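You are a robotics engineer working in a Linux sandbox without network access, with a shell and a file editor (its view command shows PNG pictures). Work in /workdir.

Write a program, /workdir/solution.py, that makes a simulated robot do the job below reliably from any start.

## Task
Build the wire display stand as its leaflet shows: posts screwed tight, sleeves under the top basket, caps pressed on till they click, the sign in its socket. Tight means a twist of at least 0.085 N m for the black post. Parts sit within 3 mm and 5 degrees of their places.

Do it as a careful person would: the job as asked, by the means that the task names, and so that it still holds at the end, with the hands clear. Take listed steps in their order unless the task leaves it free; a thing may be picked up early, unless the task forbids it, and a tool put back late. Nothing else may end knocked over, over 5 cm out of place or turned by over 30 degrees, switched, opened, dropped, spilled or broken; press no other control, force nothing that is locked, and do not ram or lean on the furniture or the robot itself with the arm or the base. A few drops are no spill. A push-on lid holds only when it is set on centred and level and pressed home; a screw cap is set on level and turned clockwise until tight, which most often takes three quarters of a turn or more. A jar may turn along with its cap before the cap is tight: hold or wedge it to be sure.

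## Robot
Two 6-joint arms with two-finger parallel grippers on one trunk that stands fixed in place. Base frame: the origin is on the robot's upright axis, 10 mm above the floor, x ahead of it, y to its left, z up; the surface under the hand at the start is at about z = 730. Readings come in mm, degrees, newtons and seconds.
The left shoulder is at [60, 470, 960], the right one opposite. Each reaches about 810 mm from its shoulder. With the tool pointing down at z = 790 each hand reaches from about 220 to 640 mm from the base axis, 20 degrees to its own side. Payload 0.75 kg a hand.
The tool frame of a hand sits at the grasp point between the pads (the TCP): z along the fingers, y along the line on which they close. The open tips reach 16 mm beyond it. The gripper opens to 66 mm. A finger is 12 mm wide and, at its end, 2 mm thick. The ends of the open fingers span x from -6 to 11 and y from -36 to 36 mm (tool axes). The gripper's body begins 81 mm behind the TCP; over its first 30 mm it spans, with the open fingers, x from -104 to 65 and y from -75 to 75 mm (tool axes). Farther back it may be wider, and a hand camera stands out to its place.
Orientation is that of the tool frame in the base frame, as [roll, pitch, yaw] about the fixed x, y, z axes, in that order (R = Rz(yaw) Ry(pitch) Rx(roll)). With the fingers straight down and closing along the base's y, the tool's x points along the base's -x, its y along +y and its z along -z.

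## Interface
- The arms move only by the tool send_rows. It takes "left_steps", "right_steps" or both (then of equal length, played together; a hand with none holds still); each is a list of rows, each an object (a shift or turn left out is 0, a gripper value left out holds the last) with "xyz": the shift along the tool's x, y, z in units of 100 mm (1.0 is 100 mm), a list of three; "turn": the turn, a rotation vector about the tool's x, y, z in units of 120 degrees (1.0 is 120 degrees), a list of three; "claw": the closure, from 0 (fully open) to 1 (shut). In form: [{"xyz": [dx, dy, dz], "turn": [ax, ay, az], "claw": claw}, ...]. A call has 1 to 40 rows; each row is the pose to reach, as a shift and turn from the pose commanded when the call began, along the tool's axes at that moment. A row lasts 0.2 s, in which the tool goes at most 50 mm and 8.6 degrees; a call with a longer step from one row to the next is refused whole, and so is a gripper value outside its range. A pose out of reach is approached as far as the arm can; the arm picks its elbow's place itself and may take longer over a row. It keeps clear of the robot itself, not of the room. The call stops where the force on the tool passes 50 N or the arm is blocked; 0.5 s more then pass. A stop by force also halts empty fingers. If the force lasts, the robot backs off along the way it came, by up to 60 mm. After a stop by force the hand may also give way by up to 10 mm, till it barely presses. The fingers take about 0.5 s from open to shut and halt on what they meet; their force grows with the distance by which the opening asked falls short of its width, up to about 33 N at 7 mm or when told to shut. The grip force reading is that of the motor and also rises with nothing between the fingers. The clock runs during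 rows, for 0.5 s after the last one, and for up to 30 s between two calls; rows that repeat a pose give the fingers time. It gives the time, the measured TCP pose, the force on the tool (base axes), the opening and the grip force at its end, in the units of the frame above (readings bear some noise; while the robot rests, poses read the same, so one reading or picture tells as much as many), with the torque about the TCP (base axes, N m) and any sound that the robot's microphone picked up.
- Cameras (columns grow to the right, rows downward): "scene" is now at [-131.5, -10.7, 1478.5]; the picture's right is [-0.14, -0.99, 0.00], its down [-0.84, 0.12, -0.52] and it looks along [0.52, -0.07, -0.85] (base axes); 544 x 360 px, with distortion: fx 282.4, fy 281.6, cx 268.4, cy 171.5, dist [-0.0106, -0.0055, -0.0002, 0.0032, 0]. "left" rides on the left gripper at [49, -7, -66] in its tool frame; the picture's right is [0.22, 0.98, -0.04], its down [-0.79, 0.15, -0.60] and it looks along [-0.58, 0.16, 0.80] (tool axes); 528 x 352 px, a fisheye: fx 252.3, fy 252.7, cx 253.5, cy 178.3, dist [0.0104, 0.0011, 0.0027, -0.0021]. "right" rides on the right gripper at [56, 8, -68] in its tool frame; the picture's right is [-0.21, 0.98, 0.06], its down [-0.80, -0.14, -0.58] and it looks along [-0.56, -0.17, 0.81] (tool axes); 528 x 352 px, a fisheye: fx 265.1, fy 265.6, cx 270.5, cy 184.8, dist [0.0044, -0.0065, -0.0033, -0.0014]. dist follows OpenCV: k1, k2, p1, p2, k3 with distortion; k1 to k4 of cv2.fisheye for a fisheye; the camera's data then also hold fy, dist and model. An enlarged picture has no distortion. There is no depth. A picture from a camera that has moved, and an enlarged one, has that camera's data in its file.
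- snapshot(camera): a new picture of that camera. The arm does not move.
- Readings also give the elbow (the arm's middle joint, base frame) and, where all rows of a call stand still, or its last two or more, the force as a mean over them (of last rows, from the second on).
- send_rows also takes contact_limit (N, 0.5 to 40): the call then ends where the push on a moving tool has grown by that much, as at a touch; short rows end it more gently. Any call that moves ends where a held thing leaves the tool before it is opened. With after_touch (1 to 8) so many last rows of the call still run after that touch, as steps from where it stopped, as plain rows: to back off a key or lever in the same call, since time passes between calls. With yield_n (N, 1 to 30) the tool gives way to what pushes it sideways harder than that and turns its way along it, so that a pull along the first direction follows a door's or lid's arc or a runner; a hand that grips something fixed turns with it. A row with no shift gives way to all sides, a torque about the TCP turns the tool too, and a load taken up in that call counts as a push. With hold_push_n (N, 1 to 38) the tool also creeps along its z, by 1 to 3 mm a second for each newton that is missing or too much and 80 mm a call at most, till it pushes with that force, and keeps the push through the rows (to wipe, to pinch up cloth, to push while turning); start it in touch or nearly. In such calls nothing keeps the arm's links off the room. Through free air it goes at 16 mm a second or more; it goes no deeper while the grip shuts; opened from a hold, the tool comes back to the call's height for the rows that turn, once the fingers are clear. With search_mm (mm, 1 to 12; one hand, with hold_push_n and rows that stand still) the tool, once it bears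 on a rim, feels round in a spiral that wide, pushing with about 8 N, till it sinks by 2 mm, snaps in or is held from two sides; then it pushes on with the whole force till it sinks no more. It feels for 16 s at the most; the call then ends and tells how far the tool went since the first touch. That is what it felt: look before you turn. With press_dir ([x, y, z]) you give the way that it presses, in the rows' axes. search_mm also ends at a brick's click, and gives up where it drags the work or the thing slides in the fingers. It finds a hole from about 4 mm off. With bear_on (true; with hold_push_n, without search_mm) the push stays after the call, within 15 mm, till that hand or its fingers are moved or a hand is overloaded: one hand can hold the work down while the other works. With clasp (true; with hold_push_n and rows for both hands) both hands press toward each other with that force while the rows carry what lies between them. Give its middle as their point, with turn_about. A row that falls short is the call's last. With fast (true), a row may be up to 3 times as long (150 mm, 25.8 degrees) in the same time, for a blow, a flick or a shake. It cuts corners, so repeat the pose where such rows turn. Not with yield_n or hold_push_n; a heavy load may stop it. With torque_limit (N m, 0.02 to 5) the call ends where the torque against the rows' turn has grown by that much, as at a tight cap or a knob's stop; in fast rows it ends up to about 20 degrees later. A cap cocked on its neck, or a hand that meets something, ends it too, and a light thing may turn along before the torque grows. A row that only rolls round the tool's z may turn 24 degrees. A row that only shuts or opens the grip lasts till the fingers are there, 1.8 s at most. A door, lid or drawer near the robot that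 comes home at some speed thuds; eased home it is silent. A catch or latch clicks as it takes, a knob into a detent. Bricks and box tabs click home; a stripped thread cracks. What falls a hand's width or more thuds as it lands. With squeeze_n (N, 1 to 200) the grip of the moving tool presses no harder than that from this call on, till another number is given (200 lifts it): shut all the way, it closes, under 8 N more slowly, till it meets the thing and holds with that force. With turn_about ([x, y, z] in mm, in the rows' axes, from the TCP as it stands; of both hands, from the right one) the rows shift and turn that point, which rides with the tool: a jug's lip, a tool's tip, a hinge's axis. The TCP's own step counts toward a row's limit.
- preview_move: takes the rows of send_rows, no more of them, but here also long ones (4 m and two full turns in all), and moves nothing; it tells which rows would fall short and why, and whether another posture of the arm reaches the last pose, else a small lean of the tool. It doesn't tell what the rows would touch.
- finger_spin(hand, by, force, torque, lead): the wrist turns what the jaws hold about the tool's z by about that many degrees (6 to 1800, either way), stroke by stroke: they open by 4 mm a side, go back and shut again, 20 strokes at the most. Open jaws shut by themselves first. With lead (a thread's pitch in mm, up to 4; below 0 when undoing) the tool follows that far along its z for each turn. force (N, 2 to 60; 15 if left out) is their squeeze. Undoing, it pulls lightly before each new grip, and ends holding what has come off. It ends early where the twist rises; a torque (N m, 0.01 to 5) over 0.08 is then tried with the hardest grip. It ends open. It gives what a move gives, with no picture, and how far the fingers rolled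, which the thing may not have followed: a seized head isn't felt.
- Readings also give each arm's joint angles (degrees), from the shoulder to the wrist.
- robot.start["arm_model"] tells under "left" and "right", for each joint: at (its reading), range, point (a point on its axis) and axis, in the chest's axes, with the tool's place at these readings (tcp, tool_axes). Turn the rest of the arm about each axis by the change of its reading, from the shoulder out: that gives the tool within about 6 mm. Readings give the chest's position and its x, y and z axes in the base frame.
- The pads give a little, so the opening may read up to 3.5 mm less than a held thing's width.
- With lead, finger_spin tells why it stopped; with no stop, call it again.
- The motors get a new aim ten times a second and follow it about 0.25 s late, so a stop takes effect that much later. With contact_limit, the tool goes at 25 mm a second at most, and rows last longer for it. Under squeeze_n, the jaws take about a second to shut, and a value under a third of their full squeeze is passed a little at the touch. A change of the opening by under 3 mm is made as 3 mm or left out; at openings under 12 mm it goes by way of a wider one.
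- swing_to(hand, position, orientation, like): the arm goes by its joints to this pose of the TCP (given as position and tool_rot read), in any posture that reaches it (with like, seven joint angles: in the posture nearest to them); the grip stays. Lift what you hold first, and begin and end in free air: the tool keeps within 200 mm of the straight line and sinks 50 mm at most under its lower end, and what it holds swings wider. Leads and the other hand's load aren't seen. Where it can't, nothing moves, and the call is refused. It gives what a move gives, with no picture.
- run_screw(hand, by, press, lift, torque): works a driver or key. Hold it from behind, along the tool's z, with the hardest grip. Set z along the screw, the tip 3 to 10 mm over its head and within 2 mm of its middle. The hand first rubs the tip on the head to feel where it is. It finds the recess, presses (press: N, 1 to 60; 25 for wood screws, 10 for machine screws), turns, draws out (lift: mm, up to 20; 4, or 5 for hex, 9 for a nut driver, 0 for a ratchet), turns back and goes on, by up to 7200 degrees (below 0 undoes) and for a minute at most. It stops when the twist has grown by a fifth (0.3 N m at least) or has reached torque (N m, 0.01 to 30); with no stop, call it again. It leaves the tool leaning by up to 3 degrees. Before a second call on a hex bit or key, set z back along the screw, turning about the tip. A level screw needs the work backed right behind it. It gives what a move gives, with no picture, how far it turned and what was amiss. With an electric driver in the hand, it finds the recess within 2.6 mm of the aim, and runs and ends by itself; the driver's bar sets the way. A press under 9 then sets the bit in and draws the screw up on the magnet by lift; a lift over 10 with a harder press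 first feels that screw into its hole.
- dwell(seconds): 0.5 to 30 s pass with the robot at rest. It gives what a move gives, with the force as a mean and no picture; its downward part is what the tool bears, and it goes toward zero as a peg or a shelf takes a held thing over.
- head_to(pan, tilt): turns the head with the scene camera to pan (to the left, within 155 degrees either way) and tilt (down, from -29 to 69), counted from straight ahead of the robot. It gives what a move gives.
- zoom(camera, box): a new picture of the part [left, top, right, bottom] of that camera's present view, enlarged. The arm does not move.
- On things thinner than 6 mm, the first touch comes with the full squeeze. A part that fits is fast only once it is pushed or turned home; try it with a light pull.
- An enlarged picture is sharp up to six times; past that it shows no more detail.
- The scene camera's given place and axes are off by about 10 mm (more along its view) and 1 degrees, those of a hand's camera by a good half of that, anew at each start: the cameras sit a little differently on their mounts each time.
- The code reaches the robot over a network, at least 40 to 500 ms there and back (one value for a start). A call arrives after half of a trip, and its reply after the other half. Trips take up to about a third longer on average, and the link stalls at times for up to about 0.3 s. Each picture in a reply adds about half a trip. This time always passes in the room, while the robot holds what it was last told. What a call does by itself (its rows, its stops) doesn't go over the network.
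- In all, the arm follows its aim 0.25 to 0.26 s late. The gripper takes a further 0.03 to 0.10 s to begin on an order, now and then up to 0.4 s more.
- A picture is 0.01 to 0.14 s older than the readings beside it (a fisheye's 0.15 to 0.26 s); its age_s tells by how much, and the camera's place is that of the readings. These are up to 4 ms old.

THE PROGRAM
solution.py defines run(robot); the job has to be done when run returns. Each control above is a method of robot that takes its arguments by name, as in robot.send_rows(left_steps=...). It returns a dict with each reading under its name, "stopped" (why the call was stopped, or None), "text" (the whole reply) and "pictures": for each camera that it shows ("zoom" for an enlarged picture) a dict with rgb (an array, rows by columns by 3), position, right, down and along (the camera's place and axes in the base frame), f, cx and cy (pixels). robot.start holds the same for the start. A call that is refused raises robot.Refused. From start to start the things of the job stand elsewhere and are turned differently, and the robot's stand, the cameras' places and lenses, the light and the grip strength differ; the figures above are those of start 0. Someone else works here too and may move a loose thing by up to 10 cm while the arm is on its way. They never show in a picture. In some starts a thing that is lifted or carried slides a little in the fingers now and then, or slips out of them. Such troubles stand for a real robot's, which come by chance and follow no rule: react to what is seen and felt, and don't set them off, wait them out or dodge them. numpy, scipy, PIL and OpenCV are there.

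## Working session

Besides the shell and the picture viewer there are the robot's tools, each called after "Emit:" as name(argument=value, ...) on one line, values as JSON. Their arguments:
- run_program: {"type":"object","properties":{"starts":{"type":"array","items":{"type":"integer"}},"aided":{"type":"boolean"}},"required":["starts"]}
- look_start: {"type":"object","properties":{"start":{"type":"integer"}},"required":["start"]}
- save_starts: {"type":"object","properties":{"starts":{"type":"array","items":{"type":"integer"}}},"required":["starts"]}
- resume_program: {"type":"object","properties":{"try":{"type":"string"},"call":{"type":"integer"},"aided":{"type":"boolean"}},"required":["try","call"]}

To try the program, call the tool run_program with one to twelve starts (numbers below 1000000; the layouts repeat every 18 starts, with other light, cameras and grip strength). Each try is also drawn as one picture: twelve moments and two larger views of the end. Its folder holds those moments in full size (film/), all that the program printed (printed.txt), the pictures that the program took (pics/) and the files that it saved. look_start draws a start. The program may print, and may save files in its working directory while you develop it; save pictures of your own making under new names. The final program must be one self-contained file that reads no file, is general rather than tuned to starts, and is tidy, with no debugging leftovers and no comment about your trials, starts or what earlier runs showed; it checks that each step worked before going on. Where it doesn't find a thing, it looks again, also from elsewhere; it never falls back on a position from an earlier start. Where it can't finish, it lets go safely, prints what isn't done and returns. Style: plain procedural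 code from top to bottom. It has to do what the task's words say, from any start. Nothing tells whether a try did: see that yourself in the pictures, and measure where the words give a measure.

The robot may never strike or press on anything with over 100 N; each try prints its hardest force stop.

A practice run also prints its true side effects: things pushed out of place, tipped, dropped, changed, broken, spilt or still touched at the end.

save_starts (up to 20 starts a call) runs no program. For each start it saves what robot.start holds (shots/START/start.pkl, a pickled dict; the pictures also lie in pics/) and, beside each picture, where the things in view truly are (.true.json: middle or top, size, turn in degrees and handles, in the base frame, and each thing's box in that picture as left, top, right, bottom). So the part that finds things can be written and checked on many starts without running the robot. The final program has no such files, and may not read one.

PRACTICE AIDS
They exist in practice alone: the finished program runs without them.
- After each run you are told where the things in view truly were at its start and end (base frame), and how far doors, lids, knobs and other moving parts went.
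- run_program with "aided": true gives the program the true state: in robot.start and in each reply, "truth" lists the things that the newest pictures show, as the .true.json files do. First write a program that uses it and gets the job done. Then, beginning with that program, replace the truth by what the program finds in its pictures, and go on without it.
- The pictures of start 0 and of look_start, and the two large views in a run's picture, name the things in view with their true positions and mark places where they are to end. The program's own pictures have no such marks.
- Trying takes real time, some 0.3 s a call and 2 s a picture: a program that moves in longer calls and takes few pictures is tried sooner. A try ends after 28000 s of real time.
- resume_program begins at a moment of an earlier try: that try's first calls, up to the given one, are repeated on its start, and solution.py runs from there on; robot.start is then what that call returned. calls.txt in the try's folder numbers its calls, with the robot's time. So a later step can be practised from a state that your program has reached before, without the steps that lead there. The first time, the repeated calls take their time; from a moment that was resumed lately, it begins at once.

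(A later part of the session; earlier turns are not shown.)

```bash
cd /workdir; cat src/skills.py
```

```text
# ---------------------------------------------------------------- measuring things close to the hands

def set_pose(job, thing, frame):
    """Note a thing's new pose; the parts that are on the base go along with it."""
    if thing is job["base"]:
        for part in job["things"]:
            if part["state"] in ("parked", "placed", "fitted") and part is not thing:
                part["pose"] = frame @ inverse(thing["pose"]) @ part["pose"]
        if thing["state"] == "fitted":
            job["work"] = frame
    thing["pose"] = frame


def unsettle(thing, degrees, millimetres, about=None):
    """Allow for a thing having turned and shifted a little, in its own axes or in the given ones."""
    thing["doubt"] = thing["doubt"] + doubt_of(degrees, millimetres, np.eye(4) if about is None else inverse(about) @ thing["pose"])


def is_good(fit):
    return fit["share"] > 0.42 and fit["count"] > 20


def fits_of(job, pics, thing):
    """Fit a thing to each picture. If one of them shows it badly, see whether it has slipped or been pushed."""
    tries = []
    for degrees, millimetres in ((0.7, 0.6), (4.0, 3.0)) if thing["state"] == "held" else ((0.08, 0.5), (0.8, 2.5)):
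        unsettle(thing, degrees, millimetres, pics[0]["tool"])
        if tries and thing["kind"] in WANTED and thing["state"] != "held":
            unsettle(thing, 8.0 if thing["kind"] in ("sleeve", "cap") else 2.0, 1.0)
        fits = [measure(job, pic, thing, thing["doubt"] + (j > 0) * doubt_of(0.25, 1.2, inverse(pic["pose"]) @ thing["pose"]))
                for j, pic in enumerate(pics)]
        tries.append((sum(fit["share"] for fit in fits) - 0.12 * len(tries), fits, thing["doubt"]))
        if all(fit["share"] > 0.75 or not fit["count"] for fit in fits):
            break
    _, fits, thing["doubt"] = max(tries, key=lambda one: one[0])
    return fits


def observe(job, pics, things):
    """Fit things to pictures; all cameras but the first may be a little off. Tells which things were seen."""
    cameras = [np.linalg.inv(doubt_of(0.25, 1.2)) * (1 if j else 1e4) for j in range(len(pics))]
    fits = [fits_of(job, pics, thing) for thing in things]
    normal = block_diag(*[np.linalg.inv(thing["doubt"]) for thing in things], *cameras)
    pull, seen = np.zeros(len(normal)), np.zeros(len(things), bool)
    for j, pic in enumerate(pics):
        for i, thing in enumerate(things):
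            frame, fit = inverse(pic["pose"]) @ thing["pose"], fits[i][j]
            change = inverse(thing["pose"]) @ fit["pose"]
            note(job, "  fit", pic["n"], thing["kind"], fit["share"], int(fit["count"]), vector_of(change[:3, :3]), change[:3, 3])  #dev
            if is_good(fit):
                slopes = np.zeros((6, len(normal)))
                slopes[:, 6 * i:][:, :6], slopes[:, 6 * (len(things) + j):][:, :6] = np.eye(6), -motion_in(frame)
                told = np.linalg.inv(4 * np.linalg.inv(fit["told"] + 1e-4 * np.eye(6)) + doubt_of(0.03, 0.1))
                normal += slopes.T @ told @ slopes
                error = np.append(vector_of(change[:3, :3]), change[:3, 3])
                pull += slopes.T @ told @ error
                seen[i] |= fit["sure"]
    doubt = np.linalg.inv(normal)
    for i, (thing, step) in enumerate(zip(things, (doubt @ pull).reshape(-1, 6))):
        set_pose(job, thing, thing["pose"] @ pose(rot_of(step[:3]), step[3:]))
        thing["doubt"] = doubt[6 * i:, 6 * i:][:6, :6]
        for hand in HANDS:
            if job[hand]["load"] is thing:
                thing["held"] = inverse(true_tool(job, hand)) @ thing["pose"]
    return seen


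def carried(job, hand):
    """What a hand holds, with its pose brought up to date."""
    thing = job[hand]["load"]
    if thing:
        thing["pose"] = true_tool(job, hand) @ thing["held"]
    return thing


def look(job, hands, things, points):
    """Measure things in new pictures, enlarged round the given points."""
    pics = [take_picture(job, hand, points) for hand in hands]
    for hand in HANDS:
        carried(job, hand)
    return observe(job, pics, things)


def inspect(job, hand, things):
    """Turn a hand's camera on some things and measure them. Tells whether all were seen."""
    points = np.vstack([outer_points(job, thing) for thing in things])
    set_grip(job, hand, FULL_OPENING)
    face(job, hand, points.mean(0), np.array([130, 170, 220, 300]) + length(np.ptp(points, axis=0)) / 3, things=things)
    return look(job, [hand], things, points).all()


def around(frame, *half):
    return apply(frame, grid(*[(-size, size) for size in half]))


# ---------------------------------------------------------------- taking things and setting them down

THICKNESS = {"post": 15.9, "sleeve": 21.2, "cap": 21.6, "sign": 4.0, "base": 3.6, "basket": 3.6}


def check_grip(job, hand):
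    thing, width = job[hand]["load"], job[hand]["width"]
    expected = THICKNESS[thing["kind"]] * job["scale"]
    if not max(expected - 4, 1.0) < width < expected + 3:
        raise Trouble("the %s hand does not hold the %s as it should (%.1f mm)" % (hand, thing["kind"], width))


def slide_to(job, hand, tool, step=5.0):
    if not glide(job, hand, tool, step):
        raise Trouble("the %s hand was stopped" % hand)


def pose_above(job, hand, tool, least):
    """The tool's pose lifted as far as is easy, and at least by the given height if the arm can."""
    tools = shift(np.outer(least + np.array([30, 20, 10, 0, -5, -10]), UP)) @ tool
    q = joints_for(hand, tools)
    if np.isnan(q).all():
        raise Trouble("the %s hand cannot reach far enough" % hand)
    easy = (q[:, 2] > 30) & (clearance(job, hand, q, hand_balls(job, hand), obstacles(job)) > 6)
    return tools[np.argmax((easy | (np.arange(6) > 2)) & ~np.isnan(q[:, 0]))]


def come_above(job, hand, tool, least):
    travel(job, hand, joints_for(hand, pose_above(job, hand, tool, least)))


def rise(job, hand, least):
    """Lift a hand straight up from its work, leaning it a little if it must."""
    tool = true_tool(job, hand)
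    try:
        goal = pose_above(job, hand, tool, least)
    except Trouble:
        goal = shift(least * UP) @ tool
    slide_to(job, hand, goal, 6.0)


def close_in(job, hand, thing, tool, lift):
    """Bring open fingers down round a thing, looking on the way. Returns the tool's pose, fitted to the thing."""
    pads = pads_of(thing["kind"])
    spot, yaw = apply(inverse(thing["pose"]) @ tool, pads), yaw_of(thing["pose"])
    come_above(job, hand, tool, lift)
    for height in (0.9 * LIFT[thing["kind"]], 0.0):
        if not look(job, [hand], [thing], outer_points(job, thing))[0] and not height and thing["kind"] != "sign":
            raise Trouble("the %s is not where it was" % thing["kind"])
        turn = rot_z(0.0 if thing["kind"] in ROUND else yaw_of(thing["pose"]) - yaw)
        goal = pose(turn @ tool[:3, :3], apply(thing["pose"], spot)) @ shift(-pads)
        if height:
            slide_to(job, hand, shift(height * UP) @ goal)
    settle(job, hand, shift(0.85 * LIFT[thing["kind"]] * UP) @ goal, pads, 2.0, 5.0)
    slide_to(job, hand, goal, 4.0)
    gap = settle(job, hand, goal, pads, 1.2)
    note(job, "close in", thing["kind"], gap)  #dev
    if length(gap) > 3.5:
        raise Trouble("the %s hand does not get round the %s" % (hand, thing["kind"]))
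    return goal


def grip(job, hand, thing, goal):
    """Shut the fingers on a thing, and note how it should now lie between them."""
    pads = pads_of(thing["kind"])
    off = (apply(inverse(true_tool(job, hand)) @ goal, pads) - pads) * [1, 0, 1]
    set_grip(job, hand, 0.0)
    held = shift(off - pads) @ inverse(goal) @ thing["pose"]
    axis, kept = (held[:3, 1], [0, 1, 0]) if thing["kind"] == "sign" else (held[:3, 2], [1, thing["kind"] not in ROUND, 1])
    squared = rot_of(np.degrees(np.cross(axis, unit(axis * kept))))
    thing.update(state="held", held=pose(squared, pads) @ held)
    thing["doubt"] = doubt_of((1.0, 2.0, 1.0), (1.2, 0.7, 1.2), shift(-pads) @ thing["held"])
    job[hand]["load"] = thing
    note(job, "grip", hand, thing["kind"], job[hand]["width"], off)  #dev
    check_grip(job, hand)


def take_hold(job, hand, thing, tool):
    park(job, OTHER[hand])
    set_grip(job, hand, OPENING[thing["kind"]])
    unsettle(thing, (2.5, 2.5, 1.5) if thing["kind"] in WANTED else (0.5, 0.5, 1.0), (3, 3, 1.5))
    grip(job, hand, thing, close_in(job, hand, thing, tool, lift_of(job, thing["kind"], thing["pose"])))


def take(job, hand, thing, tool):
    lift = lift_of(job, thing["kind"], thing["pose"])
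    take_hold(job, hand, thing, tool)
    rise(job, hand, lift)
    check_grip(job, hand)


def let_go(job, hand, state):
    thing = job[hand]["load"]
    set_pose(job, thing, true_tool(job, hand) @ thing["held"])
    thing["state"] = state
    job[hand]["load"] = None
    set_grip(job, hand, OPENING[thing["kind"]])


def pass_on(job, plan):
    """Hand the load to the other hand, if the plan says so."""
    giver = plan["hand"]
    if plan["giver"] is None:
        return
    taker, thing = OTHER[giver], job[giver]["load"]
    kind = thing["kind"]
    park(job, taker)
    set_grip(job, taker, OPENING[kind])
    travel(job, giver, joints_for(giver, plan["giver"]))
    settle(job, giver, plan["giver"], within=2.0, height=2.0)
    check_grip(job, giver)
    thing["pose"] = plan["giver"] @ thing["held"]
    unsettle(thing, 2.5, 2.0, plan["giver"])
    goal = close_in(job, taker, thing, plan["taker"], LIFT[kind])
    if set_grip(job, taker, 0.0) < 1.0:
        raise Trouble("the %s hand missed the %s" % (taker, kind))
    let_go(job, giver, "held")
    grip(job, taker, thing, goal)
    slide_to(job, giver, shift(LIFT[kind] * UP) @ true_tool(job, giver))
    check_grip(job, taker)


def stance_for(job, hand, frame, lift, prisms):
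    """The twin of a pose in which the hand can best leave its load."""
    thing = job[hand]["load"]
    twins = frame @ twins_of(thing["kind"])
    costs = stance_costs(job, hand, thing["kind"], twins, thing["held"], lift - 8, prisms, -3.0)
    if costs.min() == np.inf:
        raise Trouble("the %s hand cannot set the %s down as it holds it" % (hand, thing["kind"]))
    return twins[costs.argmin()]


def put(job, hand, spot):
    """Set the load down on the table and see where it stands."""
    thing = job[hand]["load"]
    kind = thing["kind"]
    park(job, OTHER[hand])
    if kind in ROUND:
        look(job, [hand], [thing], outer_points(job, carried(job, hand)))
    spot = stance_for(job, hand, spot, LIFT[kind], obstacles(job))
    tool = spot @ inverse(thing["held"])
    come_above(job, hand, tool, LIFT[kind])
    check_grip(job, hand)
    slide_to(job, hand, shift(16 * UP) @ tool)
    settle(job, hand, shift(15 * UP) @ tool, within=2.0, height=4.0)
    glide(job, hand, shift(-1.5 * UP) @ tool, 2.5, learn=False)
    let_go(job, hand, "loose")
    rise(job, hand, LIFT[kind])
    thing.update(pose=spot, doubt=doubt_of((1.0, 1.0, 2.0), (3, 3, 1.5)))
    if not look(job, [hand], [thing], outer_points(job, thing))[0]:
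        raise Trouble("the %s does not stand where it was put" % kind)


# ---------------------------------------------------------------- putting parts on the stand

PROBE = {"post": 6.0, "sleeve": 6.0, "cap": 5.0, "basket": 8.0, "sign": 5.0}
SEARCH_STEP = {"post": 1.2, "sleeve": 1.0, "cap": 0.8, "basket": 1.5, "sign": 0.4}
LEVER = {"basket": 1.5, "sign": 0.15}


def watch(job, hand, target, distances):
    """Bring a hand's camera to see the other hand's work from the side. Tells whether it found a place."""
    set_grip(job, hand, FULL_OPENING)
    q, cameras = viewpoints(job, hand, target, distances, (-60, -30, 0, 30, 60), 18.0, job["things"])
    if not len(q):
        return False
    worker = OTHER[hand]
    sight = np.linspace(target + 22 * unit(cameras - target), cameras, 24, axis=1)
    balls = placed_balls(true_tool(job, worker), hand_balls(job, worker, job[worker]["width"]))
    blocked = np.minimum((length(sight[:, :, None] - balls[:, :3]) - balls[:, 3]).min((1, 2)),
                         ball_gaps(np.insert(sight[:, 2:], 3, 0.0, axis=-1), obstacles(job)).min(-1))
    ways = unit(cameras - target)
    own_way = unit(apply(true_tool(job, worker) @ job[worker]["mount"], ORIGIN) - target)
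    cost = (length(cameras - target) / 80 + np.maximum(14 - blocked, 0) / 4 + 2 * (ways @ own_way) ** 2
            + 6 * (ways[:, 2] - 0.6) ** 2 + posture_cost(q) / 4 + askance_cost(cameras, [carried(job, worker)]))
    travel(job, hand, q[cost.argmin()])
    return True


def insert(job, hand, corner=0):
    """Lower the load onto its seat: at each rim line it up by sight, feel whether it sinks, and try close by till it does."""
    thing = job[hand]["load"]
    kind = thing["kind"]
    base, job["heard"] = job["basket" if kind == "sign" else "base"], ""
    rims = np.array([ENTRY[kind]] + [SLEEVE_TOP - FLANGE] * (kind == "basket")) * job["scale"]
    park(job, OTHER[hand])
    look(job, [hand], [thing], outer_points(job, carried(job, hand)))
    prisms = obstacles(job) if kind == "post" else later_obstacles(job, kind, (), corner if kind in ROUND else None)
    place = inverse(base["pose"]) @ stance_for(job, hand, seat(job, kind, corner), rims[0] + LOOK_GAP, prisms)

    def tool_at(height, aside=(0, 0)):
        return base["pose"] @ shift([*aside, height]) @ place @ inverse(thing["held"])

    def offset():
        return apply(inverse(base["pose"]) @ true_tool(job, hand) @ thing["held"], ORIGIN) - place[:3, 3]

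    def see():
        size = {"basket": (120, 70, 25), "sign": (45, 10, 40), "post": (25, 25, 60)}.get(kind, (18, 18, 45))
        if not look(job, eyes, [thing, base], around(base["pose"] @ place @ shift(rims[0] * UP), *size)).all():
            raise Trouble("the %s or the stand is not to be seen where it should be" % kind)

    def sinks(rim, aside):
        check_grip(job, hand)
        see()
        mouth = thing["held"][:3, 3]
        glide(job, hand, tool_at(rim + 3.5, aside), 3.0, mouth)
        if kind not in ROUND:
            see()
        settle(job, hand, tool_at(rim + 3, aside), mouth, 0.5 * SEARCH_STEP[kind], 1.5, 8, LEVER.get(kind, 0.0))
        before = offset() - rim * UP  #dev
        nudge(job, hand, pose_gap(tool_at(rim - PROBE[kind], aside), true_tool(job, hand), mouth), mouth, LEVER.get(kind, 0.0), False, 4)
        note(job, "probe", kind, attempt, before, offset() - rim * UP, job[hand]["force"])  #dev
        if offset()[2] < rim - 0.5 * PROBE[kind]:
            see()
            note(job, "seen", offset() - rim * UP, pose_gap(thing["pose"], base["pose"] @ place)[3:])  #dev
        return offset()[2] < rim - 0.5 * PROBE[kind] and length(offset()[:2]) < 5

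    come_above(job, hand, tool_at(rims[0]), LOOK_GAP)
    distances = (260, 300, 340) if kind == "basket" else (130, 160, 200, 250, 300)
    eyes = [hand] + [OTHER[hand]] * watch(job, OTHER[hand], apply(base["pose"] @ place, rims[0] * UP), distances)
    unsettle(base, (0.2, 0.2, 0.7), (2, 2, 1))
    see()
    glide(job, hand, tool_at(rims[0] + LOOK_GAP - 3), 3.0)
    for rim in rims:
        for attempt in range(14):
            aside = SEARCH_STEP[kind] * np.sqrt(max(attempt - 2, 0)) * rot_z(137.5 * attempt)[:2, 0]
            if sinks(rim, aside):
                break
            glide(job, hand, shift((rim + 10 - offset()[2]) * UP) @ true_tool(job, hand), 4.0, learn=False)
        else:
            raise Trouble("the %s does not go onto its seat" % kind)
    if kind not in ("post", "cap"):
        glide(job, hand, tool_at(-1, aside), 2.5, thing["held"][:3, 3], learn=False)
        note(job, "down", offset(), job[hand]["force"])  #dev
    let_go(job, hand, "placed")
    thing["corner"] = corner
    rise(job, hand, max(LIFT[kind] - 14, rims[0]) + 10)
    thing["doubt"] = doubt_of(1.5, (1.0, 1.0, 2.0))
    unsettle(base, (0.1, 0.1, 0.5), (1.5, 1.5, 0.5))
    see()
    note(job, "placed", kind, seat_error(job, thing))  #dev


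def seat_error(job, thing):
    """How far a part stands beside and above its seat, and how far it leans."""
    frame = inverse(seat(job, thing["kind"], thing["corner"])) @ thing["pose"]
    return np.array([length(frame[:2, 3]), frame[2, 3], tilt_of(frame)])


def nearer_hand(job, thing):
    """The hand whose shoulder is nearer to a thing; the other one is drawn back."""
    hand = min(HANDS, key=lambda hand: length(thing["pose"][:3, 3] - SHOULDER[hand]))
    park(job, OTHER[hand])
    return hand


def roll(job, hand, degrees, step, **options):
    """Turn the hand about its fingers, clockwise as it looks. Tells whether it went all the way."""
    turns = np.linspace(0, SIDE[hand] * degrees, 1 + int(np.ceil(abs(degrees) / step + 1e-9)))[1:]
    return play(job, hand, job[hand]["aim"] + np.outer(turns, np.eye(6)[5]), **options)


def screw_in(job, post):
    """Turn a post down its stud, stroke by stroke, till it takes well over the twist that is asked."""
    hand, base = nearer_hand(job, post), job["base"]
    pads = UP * PAD_DEPTH["post"]

    def grasp():
        return upright_over(hand, seat(job, "post", post["corner"]) @ shift(UP * (GRASP_HEIGHT["post"] * job["scale"] + 2))) @ shift(-pads)

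    set_grip(job, hand, 30.0)
    come_above(job, hand, grasp(), 30.0)
    for stroke in range(10):
        unsettle(base, (0.1, 0.1, 1.0), (1.5, 1.5, 0.7), post["pose"])
        if not look(job, [hand], [base], outer_points(job, base))[0] and not stroke:
            raise Trouble("the stand is not where it was")
        if not stroke:
            settle(job, hand, shift(27 * UP) @ grasp(), pads, 2.5, 5.0)
            slide_to(job, hand, grasp(), 4.0)
        roll(job, hand, -138 - SIDE[hand] * job[hand]["q"][5], 22.0)
        gap = settle(job, hand, pose(true_tool(job, hand)[:3, :3], grasp()[:3, 3]), within=1.0, height=2.0)
        if not 0.7 < set_grip(job, hand, 0.0) / THICKNESS["post"] / job["scale"] < 1.15:
            raise Trouble("the post is not between the fingers")
        free = roll(job, hand, 270, 6.9, torque_limit=0.08)
        twists = [job[hand]["torque"][2]]
        for _ in range(0 if free else 5):
            roll(job, hand, 2.5, 1.0)
            twists.append(job[hand]["torque"][2])
            if min(twists[-2:]) > 0.17:
                break
        note(job, "stroke", stroke, gap, free, job[hand]["q"][5], np.array(twists), pose_gap(grasp(), true_tool(job, hand))[:3])  #dev
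        set_grip(job, hand, 28.0)
        if not free and np.sort(twists)[-2] > 0.14:
            break
    else:
        raise Trouble("the post does not get tight")
    rise(job, hand, 30.0)
    unsettle(base, (0.1, 0.1, 2.5), (1.5, 1.5, 0.5), post["pose"])
    post.update(pose=seat(job, "post", post["corner"]) @ shift(UP), doubt=doubt_of(0.5, (1.5, 1.5, 2.0)))
    roll(job, hand, -SIDE[hand] * job[hand]["q"][5] + 0.1, 22.0)
    seen = look(job, [hand], [post, base], around(post["pose"] @ shift(45 * UP), 30, 30, 100))
    note(job, "screwed", seen, seat_error(job, post))  #dev


def press_home(job, cap):
    """Press a cap with the shut fingertips, harder and harder, till it clicks."""
    hand, base = nearer_hand(job, cap), job["base"]
    tips = np.array([2.5, 0.0, 16.0])

    def tool_at(gap):
        upright = pose(base["pose"][:3, :3], apply(cap["pose"], UP * (16 * job["scale"] + gap)))
        return upright_over(hand, upright) @ shift(-tips)

    come_above(job, hand, tool_at(0), 14.0)
    unsettle(base, (0.1, 0.1, 0.5), (1.5, 1.5, 1.0))
    unsettle(cap, 0.5, 1.2)
    if not look(job, [hand], [cap, base], around(cap["pose"], 35, 35, 35))[0]:
        raise Trouble("the cap is not on its post")
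    set_grip(job, hand, 0.0)
    slide_to(job, hand, tool_at(4), 3.0)
    settle(job, hand, tool_at(3), tips, 1.0)
    glide(job, hand, tool_at(-1), 1.5, tips, learn=False)
    touch, q = job[hand]["aim"], true_joints(job, hand)
    for force in (10, 16, 22, 28, 34, 40, 46, 52):
        job[hand]["push"] = force
        done = play(job, hand, np.linspace(job[hand]["aim"], command_for(job, hand, q, np.eye(6)[1]), 4)[1:])
        clicked = "snap" in job["heard"] or "click" in job["heard"]
        note(job, "press", force, pose_gap(true_tool(job, hand), tool_at(0), tips)[:3], job[hand]["force"], clicked)  #dev
        if clicked or not done:
            break
    job[hand]["push"] = 0.0
    play(job, hand, np.linspace(job[hand]["aim"], touch, 6)[1:])
    rise(job, hand, 25.0)
    set_grip(job, hand, OPENING["cap"])
    cap.update(pose=seat(job, "cap", cap["corner"]) @ shift(UP), doubt=doubt_of(1.0, (1.5, 1.5, 3.0)))
    seen = look(job, [hand], [cap, base], around(cap["pose"], 35, 35, 35))
    note(job, "pressed", seen, seat_error(job, cap))  #dev
```

```bash
cd /workdir; cat src/steps.py src/start.py exp/main.py src/devlog.py mk.py
```

```text
# ---------------------------------------------------------------- the steps of the job

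CORNER_ORDER = (0, 3, 1, 2)


def relay(job, thing, plan):
    if plan["cost"] == np.inf:
        raise Trouble("no hand can move the %s as it has to" % thing["kind"])
    take(job, plan["hand"], thing, plan["tool"])
    put(job, plan["hand"], plan["spot"])


def park_basket(job):
    """The basket lies where the hands reach best, so it is laid across the base till its turn comes."""
    relay(job, job["basket"], plan_parking(job))
    job["basket"]["state"] = "parked"
    job["parking"] = inverse(job["base"]["pose"]) @ job["basket"]["pose"]


def clear_way(job):
    """Move the small parts that the base would meet on its way or cover at its work place."""
    path = plan_slide(job, obstacles(job, things_of(job, "base", "basket", "sleeve", "cap")))["path"]
    swept = [one for frame in path[::2] for one in thing_prisms(job, "basket", frame)]
    for kind in ("sleeve", "cap"):
        for part, corner, _ in pairings(job, kind, CORNER_ORDER):
            now, later = (least_costs(job, kind, part["pose"], prisms).min()
                          for prisms in (obstacles(job, [part]), later_obstacles(job, kind, [part])))
            if later > now + RELAY_COST or ball_gaps(placed_balls(part["pose"], thing_balls(job, kind)), swept).min() < 8:
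                note(job, "clear", kind, part["pose"][:3, 3])  #dev
                relay(job, part, plan_relay(job, part, seat_costs(job, kind, corner), swept))


def slide_base(job):
    """Slide the base to its work place; at that reach it is too heavy to lift."""
    base, basket = job["base"], job["basket"]
    plan = plan_slide(job, obstacles(job, [base, basket]))
    if plan["cost"] == np.inf:
        raise Trouble("the base cannot be slid to its work place")
    hand = plan["hand"]
    take_hold(job, hand, base, plan["tool"])
    joints = [true_joints(job, hand)]
    for tool in plan["path"][1:] @ inverse(base["held"]):
        tool[2, 3] = true_tool(job, hand)[2, 3] + 1.0
        joints += straight_joints(hand, joints[-1], tool, 8.0)
    if not follow(job, hand, joints[1:], learn=False):
        raise Trouble("the base is stuck")
    settle(job, hand, tool, within=2.0, height=3.0)
    check_grip(job, hand)
    let_go(job, hand, "loose")
    rise(job, hand, LIFT["base"])
    unsettle(base, (0.3, 0.3, 3.0), (4, 6, 2))
    basket["doubt"] = doubt_of((0.5, 0.5, 10.0), (12, 12, 1.5))
    if not inspect(job, hand, [base, basket]):
        raise Trouble("the base is not where it was slid to")
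    note(job, "slid", pose_gap(job["work"], base["pose"]), pose_gap(base["pose"] @ job["parking"], basket["pose"]))  #dev
    if length(apply(base["pose"], CORNERS) - apply(job["work"], CORNERS)).max() > 12:
        raise Trouble("the base has not come to its work place")
    base["state"] = "fitted"
    job.update(work=base["pose"], parking=inverse(base["pose"]) @ basket["pose"])
    studs = placed_balls(base["pose"], np.insert(CORNERS + UP * STUD_FOOT, 3, 0.0, axis=1) * job["scale"])
    if ball_gaps(studs, thing_prisms(job, "basket", basket["pose"])).min() < 32:
        park_basket(job)


def lay_out_parts(job):
    """Move the small parts that could not be carried to the stand from where they are."""
    for kind in ("sleeve", "cap"):
        for part, corner, cost in pairings(job, kind, CORNER_ORDER):
            if cost > 1.5 * RELAY_COST:
                plan = plan_relay(job, part, seat_costs(job, kind, corner))
                note(job, "lay out", kind, corner, cost, plan["cost"])  #dev
                if plan["cost"] < cost - 2:
                    relay(job, part, plan)


def fetch(job, kind, corner):
    """Get a part for this corner in hand, by way of a spot on the table or the other hand if need be."""
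    if kind in ROUND:
        done = [part["corner"] for part in things_of(job, kind) if part["state"] == "fitted"]
        thing = next(part for part, k, _ in pairings(job, kind, [k for k in CORNER_ORDER if k not in done]) if k == corner)
    else:
        thing = things_of(job, kind)[0]
    if kind == "sign":
        unsettle(thing, 2.5, (20, 3, 1))
        if not inspect(job, nearer_hand(job, thing), [thing]):
            raise Trouble("the sign is not where it was")
    onward = seat_costs(job, kind, corner if kind in ROUND else None)
    for _ in range(3):
        now = obstacles(job, [thing])
        plan = plan_fetch(job, thing, onward, now, now if kind == "sign" else None)
        note(job, "fetch", kind, corner, plan["hand"], plan["cost"], 180 - tilt_of(plan["tool"]))  #dev
        if plan["cost"] < np.inf:
            take(job, plan["hand"], thing, plan["tool"])
            pass_on(job, plan)
            return
        if kind not in ("sleeve", "cap"):
            break
        relay(job, thing, plan_relay(job, thing, onward))
    raise Trouble("no hand can bring the %s to the stand" % kind)


def in_state(job, kind, state):
    return [thing for thing in things_of(job, kind) if thing["state"] == state]


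def fit_part(job, kind, corner=0):
    if not in_state(job, kind, "placed"):
        if not in_state(job, kind, "held"):
            fetch(job, kind, corner)
            mark(job, "has-%s%d" % (kind, corner))  #dev
        insert(job, next(hand for hand in HANDS if job[hand]["load"]), corner)
        mark(job, "on-%s%d" % (kind, corner))  #dev
    thing = in_state(job, kind, "placed")[0]
    if kind == "post":
        screw_in(job, thing)
    if kind == "cap":
        press_home(job, thing)
    thing.update(state="fitted", pose=seat(job, kind, corner) if kind in ROUND else thing["pose"])


def new_job(robot):
    job = {"robot": robot, "things": [], "views": [], "surveyed": False, "corner": shift([290.0, -200.0, 0.0])}
    for hand in HANDS:
        job[hand] = {"way": np.zeros(6), "sag": np.zeros(6), "friction": np.zeros(6), "load": None}
    note_readings(job, robot.start)
    for hand in HANDS:
        pic = robot.start["pictures"][hand]
        axes = Rotation.from_matrix(np.array([pic["right"], pic["down"], pic["along"]]).T).as_matrix()
        job[hand].update(lens=pic, told_mount=inverse(job[hand]["read"]) @ pose(axes, pic["position"]))
    for kind in ("base", "basket"):
        job[kind] = new_thing(job, kind, np.eye(4))
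    unknowns = np.zeros(len(FIRST_DOUBT))
    unknowns[[FIRST_UNKNOWN["scale"], FIRST_UNKNOWN["table"]]] = 0.96, 738.0
    use_unknowns(job, unknowns)
    return job


STEPS = ([("cal", calibrate), ("survey", survey), ("place", choose_work_place), ("park", park_basket), ("clear", clear_way), ("base", slide_base), ("layout", lay_out_parts)]
         + [("%s%d" % (kind, corner), lambda job, kind=kind, corner=corner: fit_part(job, kind, corner))
            for kind in ("post", "sleeve", "basket", "cap", "sign") for corner in (CORNER_ORDER if kind in ROUND else (0,))])


def run(robot):
    names = [name for name, _ in STEPS]; first = 0
    if RESUME:
        key = min(RESUME, key=lambda k: abs(k[0] - robot.start["t"]) + np.abs(np.array(k[1:]) - (list(robot.start["left_position"]) + list(robot.start["right_position"]))).sum())
        name, blob = RESUME[key]
        job = thaw(robot, base64.b64decode(blob)); note_readings(job, robot.start)
        for t in job["things"]: t.setdefault("doubt", doubt_of(0.3, 1.0))
        if "board" not in job:
            b = [p for p in job['clutter'] if abs(p[-1] - job['table'] - BOARD_TOP) < .01][0]; job['board'] = pose(rot_z(angle_of(b[3], b[2])), [b[0], b[1], 0]), np.array(b[4:6])
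        first = names.index(name.split("-")[-1]) + ("-" not in name)
    else:
        job = new_job(robot)
        for hand in HANDS:
            swing(job, hand, PARKED)
    if LAST == 'x': return experiment(job)
    for name, step in STEPS[first:names.index(LAST) + 1]:
        step(job); mark(job, name)
    for hand in HANDS: park(job, hand)

# ---- development only ----
import pickle, time, traceback, zlib, base64
np.set_printoptions(suppress=True, precision=2, linewidth=200, legacy='1.25')
class Logged:
    def __init__(s, robot):
        s.r = robot; s.start = robot.start; s.Refused = robot.Refused; s.n = 0
        s.log = [(0, 'start', {}, s.strip(robot.start))]; s.truth = robot.start.get('truth')
    def strip(s, r):
        o = {k: v for k, v in r.items() if k != 'pictures'}
        o['pictures'] = {c: {k: v for k, v in p.items() if k != 'rgb'} for c, p in r.get('pictures', {}).items()}
        return o
    def __getattr__(s, name):
        def f(**kw):
            s.n += 1
            try:
                r = getattr(s.r, name)(**kw)
            except s.Refused as e:
                s.log.append((s.n, name, kw, {'refused': str(e)})); NOTES.append('%d refused %s' % (s.n, str(e)[:150])); raise
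            s.log.append((s.n, name, kw, s.strip(r)))
            if r.get('truth'): s.truth = r['truth']
            for k, v in r.items():
                if 'out of reach' in k or 'sound' in k or 'hear' in k: NOTES.append('%d %s: %s' % (s.n, k[:80], str(v)[:80]))
            return r
        return f
EXTRA = {'pics': {}, 'marks': {}}; NOTES = []
def note(job, *what):
    NOTES.append('%d ' % job['robot'].n + ' '.join('%.2f' % w if isinstance(w, (float, np.floating)) else str(w) for w in what))
def slim(p): return {k: v for k, v in p.items() if k not in ('rgb', 'tints', 'hidden')}
_take = take_picture
def take_picture(job, *a, **k):
    p = _take(job, *a, **k); p['dbg'] = []; EXTRA['pics'][p['n']] = slim(p); return p
def frozen(job):
    j = {k: v for k, v in job.items() if k not in ('robot', 'views')}
    for h in HANDS: j[h] = dict(j[h], lens=dict(slim(j[h]['lens']), shape=j[h]['lens']['rgb'].shape))
    return zlib.compress(pickle.dumps(j))
def thaw(robot, blob):
    job = pickle.loads(zlib.decompress(blob)); job.update(robot=robot, views=[])
    for h in HANDS: job[h]['lens']['rgb'] = np.zeros(job[h]['lens']['shape'], np.uint8)
    return job
def mark(job, name):
    EXTRA['marks'][name] = (job['robot'].n, frozen(job)); note(job, 'MARK', name)
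_inner_run = run
def run(robot):
    L = Logged(robot)
    t0 = time.time(); c0 = time.process_time()
    try:
        _inner_run(L)
    except Exception:
        NOTES.append(" > ".join(f.name + ":" + str(f.lineno) for f in traceback.extract_tb(__import__("sys").exc_info()[2])[2:]) + " " + traceback.format_exc().splitlines()[-1]); print(traceback.format_exc().splitlines()[-1])
    finally:
        pickle.dump(L.log, open('log.pkl', 'wb'))
        pickle.dump(EXTRA, open('extra.pkl', 'wb'))
        open('notes.txt', 'w').write('\n'.join(NOTES) + '\n')
        print('real %.0f s, cpu %.0f s' % (time.time() - t0, time.process_time() - c0))
"""mk.py LAST [run:mark ...]  -> builds solution.py (dev) and prints the resume arguments"""
import sys,pickle,base64,subprocess,re
last=sys.argv[1]; R={}
for a in sys.argv[2:]:
    run,m=a.split(':'); n,blob=pickle.load(open(f'runs/{run}/extra.pkl','rb'))['marks'][m]
    log=pickle.load(open(f'runs/{run}/log.pkl','rb')); r=[x[3] for x in log if x[0]<=n and 'left_position' in x[3]][-1]
    total=max(int(l.split()[0].rstrip('.:')) for l in open(f'runs/{run}/calls.txt') if re.match(r'\s*\d+',l))
    import zlib; j=pickle.loads(zlib.decompress(blob)); j.pop('inland',0); blob=zlib.compress(pickle.dumps(j))
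    R[(r['t'],*r['left_position'],*r['right_position'])]=(m,base64.b64encode(blob).decode())
    print(run,'call',total-sum(x[0]>n and 'refused' not in x[3] for x in log))
open('tmp/cfg.py','w').write('\nLAST = %r\nRESUME = %r\n'%(last,R))
subprocess.run(['./build.sh','tmp/cfg.py','exp/main.py']+['exp/x.py']*(last=='x'))
```

```bash
cd /workdir; cat src/vis.py
```

```text
# ---------------------------------------------------------------- pictures

# Cross sections of a finger: z, least and most x, inner and outer y from the pad.
FINGER_SECTIONS = np.array([[16.5, -3.5, 8.5, 0, 2.5], [-5, -10, 14, 0, 11], [-55, -26, 27, 4, 31], [-75, -28, 29, 4, 37]])


def middle_pixel(pic):
    return np.array([pic["cx"], pic["cy"]]) - (0.75 if pic.get("model") == "fisheye" else 0.5)


def project(pic, points):
    """Pixels of points given in the camera's frame."""
    x, y, z = points[..., 0], points[..., 1], points[..., 2]
    if pic.get("model") == "fisheye":
        off = np.maximum(np.hypot(x, y), 1e-9)
        angle = np.minimum(np.arctan2(off, z), 1.45)
        gain = angle * np.polyval(np.append(pic["dist"][::-1], 1.0), angle ** 2) / off
    else:
        gain = 1.0 / np.maximum(z, 0.15 * np.hypot(x, y) + 1e-9)
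    return np.stack([pic["f"] * gain * x, pic.get("fy", pic["f"]) * gain * y], -1) + middle_pixel(pic)


def rays(pic, pixels):
    """Unit directions, in the camera's frame, through these pixels."""
    pixels = np.asarray(pixels, float) - middle_pixel(pic)
    x, y = pixels[..., 0] / pic["f"], pixels[..., 1] / pic.get("fy", pic["f"])
    if pic.get("model") != "fisheye":
        return unit(np.stack([x, y, np.ones_like(x)], -1))
    angle = bent = np.maximum(np.hypot(x, y), 1e-9)
    for _ in range(6):
        angle = bent / np.polyval(np.append(pic["dist"][::-1], 1.0), np.minimum(angle, 1.45) ** 2)
    return np.stack([np.sin(angle) * x / bent, np.sin(angle) * y / bent, np.cos(angle)], -1)


def pixels_of(pic, points):
    return project(pic, apply(inverse(pic["pose"]), points))


def points_at_height(pic, pixels, height):
    ways = rays(pic, pixels) @ pic["pose"][:3, :3].T
    return pic["pose"][:3, 3] + ways * (height - pic["pose"][2, 3]) / np.minimum(ways[..., 2:], -1e-3)


def sample(image, pixels, outside=None):
    """The image's values at these pixels; beyond its border, the given value or else the nearest one."""
    flat = np.asarray(pixels, np.float32).reshape(-1, 2)
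    padded = np.zeros((-(-max(len(flat), 1) // 1000) * 1000, 2), np.float32)
    padded[:len(flat)] = flat
    out = cv2.remap(image, padded.reshape(-1, 1000, 2), None, cv2.INTER_LINEAR, borderValue=outside or 0,
                    borderMode=cv2.BORDER_REPLICATE if outside is None else cv2.BORDER_CONSTANT)
    return out.reshape((-1,) + image.shape[2:])[:len(flat)].reshape(np.shape(pixels)[:-1] + image.shape[2:])


def disc(radius):
    return cv2.getStructuringElement(cv2.MORPH_ELLIPSE, (2 * int(radius) + 1,) * 2)


def hidden_pixels(pic, mount):
    """Mask of the hand's own fingers and of the fisheye's dark corners."""
    mask = np.zeros(pic["rgb"].shape[:2], np.uint8)
    if pic.get("model") == "fisheye":
        mask = cv2.circle(mask + 255, (int(pic["cx"]), int(pic["cy"])), 262, 0, -1)
    for side in (1, -1):
        for first, last in zip(FINGER_SECTIONS, FINGER_SECTIONS[1:]):
            points = [[x, side * (pic["width"] / 2 + y), z] for z, least, most, *ys in np.linspace(first, last, 6)
                      for x in np.linspace(least, most, 4) for y in ys]
            pixels = np.round(project(pic, apply(inverse(mount), points))).astype(np.int32)
            cv2.fillConvexPoly(mask, cv2.convexHull(pixels), 255)
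    return cv2.dilate(mask, disc(1 + pic["f"] / 150))


def locate_camera(job, pic):
    arm = job[pic["hand"]]
    pic["tool"] = forward(pic["hand"], pic["q"] + joint_errors(arm["errors"], pic["gravity"], pic["way"]))
    pic["pose"] = pic["tool"] @ arm["mount"]
    pic["hidden"] = hidden_pixels(pic, arm["mount"])
    for ball in placed_balls(inverse(pic["pose"]), pic["other arm"]):
        if ball[2] > 1.5 * ball[3]:
            pixels = project(pic, ball[:3] + 1.15 * ball[3] * unit(grid(*[(-1, 0, 1)] * 3)))
            cv2.fillConvexPoly(pic["hidden"], cv2.convexHull(np.round(pixels).astype(np.int32)), 255)
    return pic


def take_picture(job, hand, points=None, least=45):
    """A picture from a hand's camera: the whole view, or enlarged round the given points."""
    arm = job[hand]
    rest(job)
    if points is None:
        pic = job["robot"].snapshot(camera=hand)["pictures"][hand]
    else:
        size = np.array(arm["lens"]["rgb"].shape[1::-1])
        pixels = project(arm["lens"], apply(inverse(true_tool(job, hand) @ arm["mount"]), np.reshape(points, (-1, 3))))
        pixels = np.clip(pixels, 0, size)
        half = np.clip(np.ptp(pixels, axis=0).max() / 2 + 12, least, 140)
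        middle = np.clip((pixels.min(0) + pixels.max(0)) / 2, half + np.array([30, 0]), size - half - [30, 0])
        pic = job["robot"].zoom(camera=hand, box=[int(v) for v in (*(middle - half), *(middle + half))])["pictures"]["zoom"]
    pic["n"] = job["robot"].n  #dev
    other = OTHER[hand]
    pic["other arm"] = arm_balls(other, true_joints(job, other), hand_balls(job, other, job[other]["width"]))
    return locate_camera(job, dict(pic, hand=hand, **{key: arm[key] for key in ("q", "way", "gravity", "width")}))


def tints(pic):
    """The picture's colours as shares of the blue table's, which takes out exposure and colour cast."""
    if "tints" not in pic:
        colours = cv2.GaussianBlur(pic["rgb"].astype(np.float32), (0, 0), 0.6) + 2
        some = colours[::4, ::4][pic["hidden"][::4, ::4] == 0]
        blue = some[(some[:, 2] > 1.14 * some[:, 0]) & (some[:, 2] > 0.9 * some[:, 1]) & (some[:, 2] > 62)]
        if len(blue) < 0.03 * len(some):
            blue = np.percentile(some, 85, axis=0, keepdims=True) * [0.45, 0.6, 0.8]
        pic["tints"] = colours / np.percentile(blue, 60, axis=0).astype(np.float32)
    return pic["tints"]


# ---------------------------------------------------------------- fitting shapes made of round rods to pictures

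def moved(frame, rods):
    return np.hstack([apply(frame, rods[:, :3]), apply(frame, rods[:, 3:6]), rods[:, 6:]])


def circle_axes(rods):
    axis = unit(rods[:, 3:6] - rods[:, :3])
    across = unit(np.cross(axis, rods[:, :3] + [1e-4, 2e-4, 0.0]))
    return axis, across, np.cross(axis, across)


def silhouette(pic, shape, frame, fine=1):
    """Mask of the pixels that a shape covers at this pose in the camera's frame."""
    mask = np.zeros(np.array(pic["rgb"].shape[:2]) * fine, np.uint8)
    rods = moved(frame, shape[0])
    pieces = [apply(frame, np.linspace(line[:-1], line[1:], 5).reshape(-1, 3)) for line, _ in shape[1]]
    _, across, toward = circle_axes(rods)
    turn = np.linspace(0, 2 * np.pi, 28, endpoint=False)[:, None]
    for one, ring in zip(rods, across[:, None] * np.cos(turn) + toward[:, None] * np.sin(turn)):
        t = np.linspace(0, 1, 2 + int(length(one[3:6] - one[:3]) / 30))[:, None, None]
        points = one[:3] + t * (one[3:6] - one[:3]) + ring * (one[6] + t * (one[7] - one[6]))
        pieces += list(np.hstack([points[:-1], points[1:]]))
    for points in pieces:
        if points[:, 2].min() > 5:
            pixels = np.round(((project(pic, points) + 0.5) * fine - 0.5) * 8).astype(np.int32)
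            cv2.fillConvexPoly(mask, cv2.convexHull(pixels), 255, shift=3)
    return mask


def outline(pic, rods):
    """Points, tangents and outward normals along the contours of rods, as the camera sees them."""
    axis, across, toward = circle_axes(rods)
    span = length(rods[:, 3:6] - rods[:, :3])
    spacing = 2.5 * length(rods[:, :3] + rods[:, 3:6]) / pic["f"]
    slope = (rods[:, 7] - rods[:, 6]) / span
    level = -np.sum(rods[:, :3] * axis, axis=1)
    lean = (rods[:, 6] + slope * level) / np.maximum(-np.sum(rods[:, :3] * toward, axis=1), 1e-6)
    pieces = []
    counts = np.clip(np.round(span / spacing), 0, 70).astype(int)
    i = np.repeat(np.arange(len(rods)), counts)
    t = np.concatenate([(np.arange(n) + 0.5) / max(n, 1) for n in counts])[:, None]
    s = np.clip(lean[i], -1, 1)[:, None]
    for side in (1.0, -1.0):
        out = side * across[i] * np.sqrt(1 - s ** 2) + toward[i] * s
        points = rods[i, :3] + t * span[i, None] * axis[i] + out * (rods[i, 6:7] + t * (rods[i, 7:8] - rods[i, 6:7]))
        pieces.append((points, unit(axis[i] + out * slope[i, None]), out, np.abs(lean[i]) < 1))
    counts = np.where(rods[:, 6] > 3.0, np.clip(2 * np.pi * rods[:, 6] / spacing, 16, 120), 0).astype(int)
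    i = np.repeat(np.arange(len(rods)), counts)
    turn = np.concatenate([2 * np.pi * (np.arange(n) + 0.5) / max(n, 1) for n in counts])[:, None]
    out = across[i] * np.cos(turn) + toward[i] * np.sin(turn)
    for end, sign in ((0, -1.0), (1, 1.0)):
        points = rods[i, 3 * end:3 * end + 3] + out * rods[i, 6 + end, None]
        face_seen, wall_seen = sign * (level[i] - end * span[i]) > 0, np.sin(turn[:, 0]) > lean[i]
        pieces.append((points, np.cross(axis[i], out), out + sign * axis[i], face_seen != wall_seen))
    points, tangents, outward, real = (np.concatenate(piece) for piece in zip(*pieces))
    normals = unit(np.cross(points, tangents))
    normals *= np.sign(np.sum(normals * outward, axis=1))[:, None]
    return points[real], tangents[real], normals[real]


def contour_pixels(pic, points, tangents, normals):
    """Pixels of contour points, the outward direction there, and the pixels to a millimetre."""
    pixels = project(pic, points)
    along = unit(project(pic, points + 0.1 * tangents) - pixels)
    out = np.stack([-along[:, 1], along[:, 0]], -1)
    gain = np.sum(out * (project(pic, points + 0.1 * normals) - pixels), axis=1) * 10
    return pixels, out * np.sign(gain)[:, None], np.abs(gain)


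def visible_outline(pic, shape, frame, hidden):
    """The points of a shape's contour and of its faces' edges that are in view, with tangents and normals."""
    pieces = [np.zeros((3, 0, 3))]
    if len(shape[0]):
        contour = np.array(outline(pic, moved(frame, shape[0])))
        pixels, out, _ = contour_pixels(pic, *contour)
        own = silhouette(pic, shape, frame, 2)
        pieces.append(contour[:, np.all([sample(own, (pixels + gap * out) * 2 + 0.5) < 100 for gap in (1.5, 3.0)], axis=0)])
    for line, faces in shape[1]:
        line = apply(frame, line)
        for first, last in zip(line, line[1:]):
            if np.sum(faces @ frame[:3, :3].T @ unit(first) < (-0.12 if len(shape[0]) else 0.0)) == 1:
                count = 1 + int(length(project(pic, last) - project(pic, first)) / 5)
                points = first + (last - first) * (np.arange(count)[:, None] + 0.5) / count
                tangents = np.tile(unit(last - first), (count, 1))
                pieces.append(np.array([points, tangents, unit(np.cross(points, tangents))]))
    contour = np.concatenate(pieces, axis=1)
    pixels, out, _ = contour_pixels(pic, *contour)
    keep = (contour[0, :, 2] > 15) & np.all((pixels > 4) & (pixels < np.array(hidden.shape[::-1]) - 5), axis=1)
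    return contour[:, keep & (sample(hidden, pixels + 2 * out) < 100) & (sample(hidden, pixels - out) < 100)]


def find_edges(pic, image, points, tangents, normals, reach, contrast=0.03):
    """For each contour point, the plane through the camera and the nearest edge, and that edge's strength.

    In an image with one channel an edge is a rise outward; with more channels it is any change.
    """
    pixels, out, gain = contour_pixels(pic, points, tangents, normals)
    steps = np.arange(-np.ceil(reach) - 1.5, np.ceil(reach) + 1.6, 0.5)
    profile = sample(image, pixels[:, None] + steps[:, None] * out[:, None])
    rise = (profile[:, 4:] + profile[:, 3:-1] - profile[:, 1:-3] - profile[:, :-4]) / 3
    rise = length(rise) if rise.ndim == 3 else rise
    before, here, after = rise[:, :-2], rise[:, 1:-1], rise[:, 2:]
    peak = (here >= before) & (here > after) & (here > contrast)
    best = np.argmax(peak * np.sqrt(np.abs(here)) * np.exp(-0.5 * (steps[3:-3] / (0.8 * reach)) ** 2), axis=1)
    row = np.arange(len(points))
    a, b, c = before[row, best], here[row, best], after[row, best]
    offset = steps[3:-3][best] + 0.25 * np.clip((a - c) / np.minimum(a - 2 * b + c, -1e-9), -1, 1)
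    planes = unit(np.cross(rays(pic, pixels + offset[:, None] * out), tangents))
    planes *= (np.sign(np.sum(planes * normals, axis=1)) * gain)[:, None]
    return planes, peak[row, best] * np.clip(b / (3 * contrast), 0, 1)


def fit_shape(pic, image, shape, frame, doubt, reaches, hidden=None, start=None):
    """Move a shape from its expected pose (frame, in the camera's) till its contours lie on the image's edges.

    doubt is the covariance of that pose: turns, then shifts, in the shape's own axes. Returns the pose
    found, what the picture alone tells of it (an inverse covariance), and how many points found their edge.
    """
    expected, frame = frame, frame if start is None else start
    trust = np.linalg.inv(doubt)
    blur = max(0.5, pic["f"] / length(frame[:3, 3]) * 0.12)
    for turn, reach in enumerate(reaches):
        if turn in (0, len(reaches) - 2):
            points, tangents, normals = visible_outline(pic, shape, frame, pic["hidden"] if hidden is None else hidden)
            if len(points) < 10:
                return {"pose": expected, "told": np.zeros((6, 6)), "share": 0.0, "count": 0}
            local = apply(inverse(frame), points), tangents @ frame[:3, :3], normals @ frame[:3, :3]
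        planes, found = find_edges(pic, image, apply(frame, local[0]), local[1] @ frame[:3, :3].T,
                                   local[2] @ frame[:3, :3].T, max(reach, 3 * blur))
        swell = 0.0
        for spread in np.maximum(reach * np.array([0.7, 0.4, 0.25]), blur):
            error = np.sum(planes * apply(frame, local[0]), axis=1) + swell
            weight = found / (1 + (error / spread) ** 2) ** 2 / (1 + 4 * spread ** 2)
            turned = planes @ frame[:3, :3]
            slopes = np.hstack([np.radians(np.cross(local[0], turned)), turned, np.ones((len(error), 1))])
            told, pull = slopes.T @ (slopes * weight[:, None]), slopes.T @ (weight * error)
            told[6, 6] += 2.0 / blur ** 2
            change = inverse(expected) @ frame
            pull += np.append(trust @ np.append(vector_of(change[:3, :3]), change[:3, 3]), 2.0 / blur ** 2 * swell)
            step = -np.linalg.solve(told + np.pad(trust, (0, 1)), pull)
            frame = frame @ pose(rot_of(step[:3]), step[3:6])
            swell += step[6]
    good = found * (np.abs(np.sum(planes * apply(frame, local[0]), axis=1) + swell) < 1.6 * blur)
    pic.setdefault("dbg", []).append((project(pic, apply(frame, local[0])), good > 0, swell))  #dev
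    pic["close"] = np.mean(found * np.exp(-((np.sum(planes * apply(frame, local[0]), axis=1) + swell) / 0.9) ** 2))  #dev
    return {"pose": frame, "told": told[:6, :6] - np.outer(told[:6, 6], told[6, :6]) / told[6, 6],
            "share": good.mean(), "count": good.sum()}


def motion_in(frame):
    """The matrix that carries a small turn and shift over into the axes of the given frame."""
    back = frame[:3, :3].T
    return np.block([[back, np.zeros((3, 3))], [back @ np.radians(np.cross(np.eye(3), frame[:3, 3])).T, back]])


def doubt_of(degrees, millimetres, frame=np.eye(4)):
    """Covariance of a thing's pose from turns and shifts of the axes in which it has the given frame."""
    return motion_in(frame) * np.append(np.broadcast_to(degrees, 3), np.broadcast_to(millimetres, 3)) ** 2.0 @ motion_in(frame).T


def redness(pic, points, hidden):
    """The share of these points, in the camera's frame, that show red; those that are hidden count half."""
    pixels = project(pic, points)
    return np.where(sample(hidden, pixels, 255) < 100, sample(colour_masks(pic), pixels)[..., RED] / 255, 0.5).mean(-1)


def search_shape(pic, image, shape, paint, frame, doubt, hidden):
    """Among poses that the doubt allows, the one whose contours lie best on edges and whose paint lies best on red."""
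    chance = np.random.default_rng(3)
    points, _, normals = visible_outline(pic, shape, frame, np.zeros_like(hidden))
    if len(points) < 10:
        return frame
    some = chance.permutation(len(points))[:160]
    gain = pic["f"] / np.median(length(points))
    points, normals = apply(inverse(frame), points[some]), normals[some] @ frame[:3, :3]
    slopes = np.hstack([np.radians(np.cross(points, normals)), normals])
    spread = np.sqrt(np.mean(np.sum(slopes @ doubt * slopes, axis=1)))
    root, best = np.linalg.cholesky(doubt), np.zeros((20, 6))
    for width in 1.2 * 0.5 ** np.arange(max(1, np.log2(spread / 0.12))):
        gap = np.clip(0.35 * width * spread, 1.5 / gain, 2.5 + 1.5 / gain)
        smooth = cv2.GaussianBlur(image, (0, 0), 0.6 * gap * gain)
        draws = np.vstack([best, np.repeat(best, 30, axis=0) + width * chance.normal(size=(600, 6))])
        frames = frame @ pose(rot_of((draws @ root.T)[:, :3]), (draws @ root.T)[:, 3:])
        outer, inner = (project(pic, apply(frames, points + side * gap * normals)) for side in (1, -1))
        rise = sample(smooth, outer) - sample(smooth, inner)
        strength = np.tanh((length(rise) if rise.ndim == 3 else 2 * rise) / 0.6)
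        scores = np.where(sample(hidden, inner, 255) < 100, strength, 0.2).mean(-1) - 0.004 * np.sum(draws ** 2, axis=1)
        if len(paint):
            scores += 0.7 * redness(pic, apply(frames, paint), hidden)
        best = draws[np.argsort(-scores)[:20]]
    return frames[np.argmax(scores)]


def covered_by(job, pic, things):
    """Mask of the pixels that the hand's fingers or these things take up."""
    mask = np.zeros_like(pic["hidden"])
    for thing in things:
        mask |= silhouette(pic, shape_of(job, thing["kind"]), inverse(pic["pose"]) @ thing["pose"])
    return pic["hidden"] | cv2.dilate(mask, disc(2 + pic["f"] / 250))


def measure(job, pic, thing, doubt):
    """Fit a thing to a picture near where it is thought to be, leaving out what stands in front of it.

    The base is fitted together with the black parts that are fast on it.
    """
    def distance(one):
        return length(outer_points(job, one).mean(0) - pic["pose"][:3, 3]) - 100 * (one["state"] == "held")

    rods, lines = shape_of(job, thing["kind"])
    joined = [part for part in things_of(job, "post", "basket") if part["state"] == "fitted" and thing is job["base"]]
    for part in joined:
        rods = np.vstack([rods, moved(inverse(thing["pose"]) @ part["pose"], rods_of(job, part["kind"]))])
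    in_front = [other for other in things_of(job, "basket", *WANTED) if not any(other is one for one in joined + [thing])
                and other["state"] != "lost" and distance(other) < distance(thing) + 150 * (thing["kind"] not in WANTED)]
    hidden = covered_by(job, pic, in_front)
    image = tints(pic) if thing["kind"] in WANTED else tints(pic).max(-1)
    frame = inverse(pic["pose"]) @ thing["pose"]
    paint = np.reshape([points * job["scale"] for points, face in PAINT.get(thing["kind"], [])
                        if frame[:3, :3] @ face @ unit(apply(frame, points.mean(0))) < -0.25], (-1, 3))
    edge_on = thing["kind"] == "sign" and not len(paint)
    if edge_on:
        rods, lines = shape_of(job, "plate")
        hidden &= ~silhouette(pic, shape_of(job, "ridge"), frame) if job[pic["hand"]]["load"] is thing else 255
    start = search_shape(pic, image, (rods, lines), paint, frame, doubt, hidden)
    wires_off = (0, -1, 1) if thing["kind"] not in WANTED and doubt[3, 3] > 16 else (0,)
    fit = max((fit_shape(pic, image, (rods, lines), frame, doubt, (6, 4, 2.5, 1.5, 1.5), hidden,
                         start @ shift([wires * WIRE_PITCH * job["scale"], 0, 0])) for wires in wires_off), key=lambda fit: fit["share"])
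    if len(paint) and redness(pic, apply(fit["pose"], paint), hidden) < 0.5:
        fit["share"] = 0.0
    return dict(fit, pose=pic["pose"] @ fit["pose"], sure=not edge_on)
```

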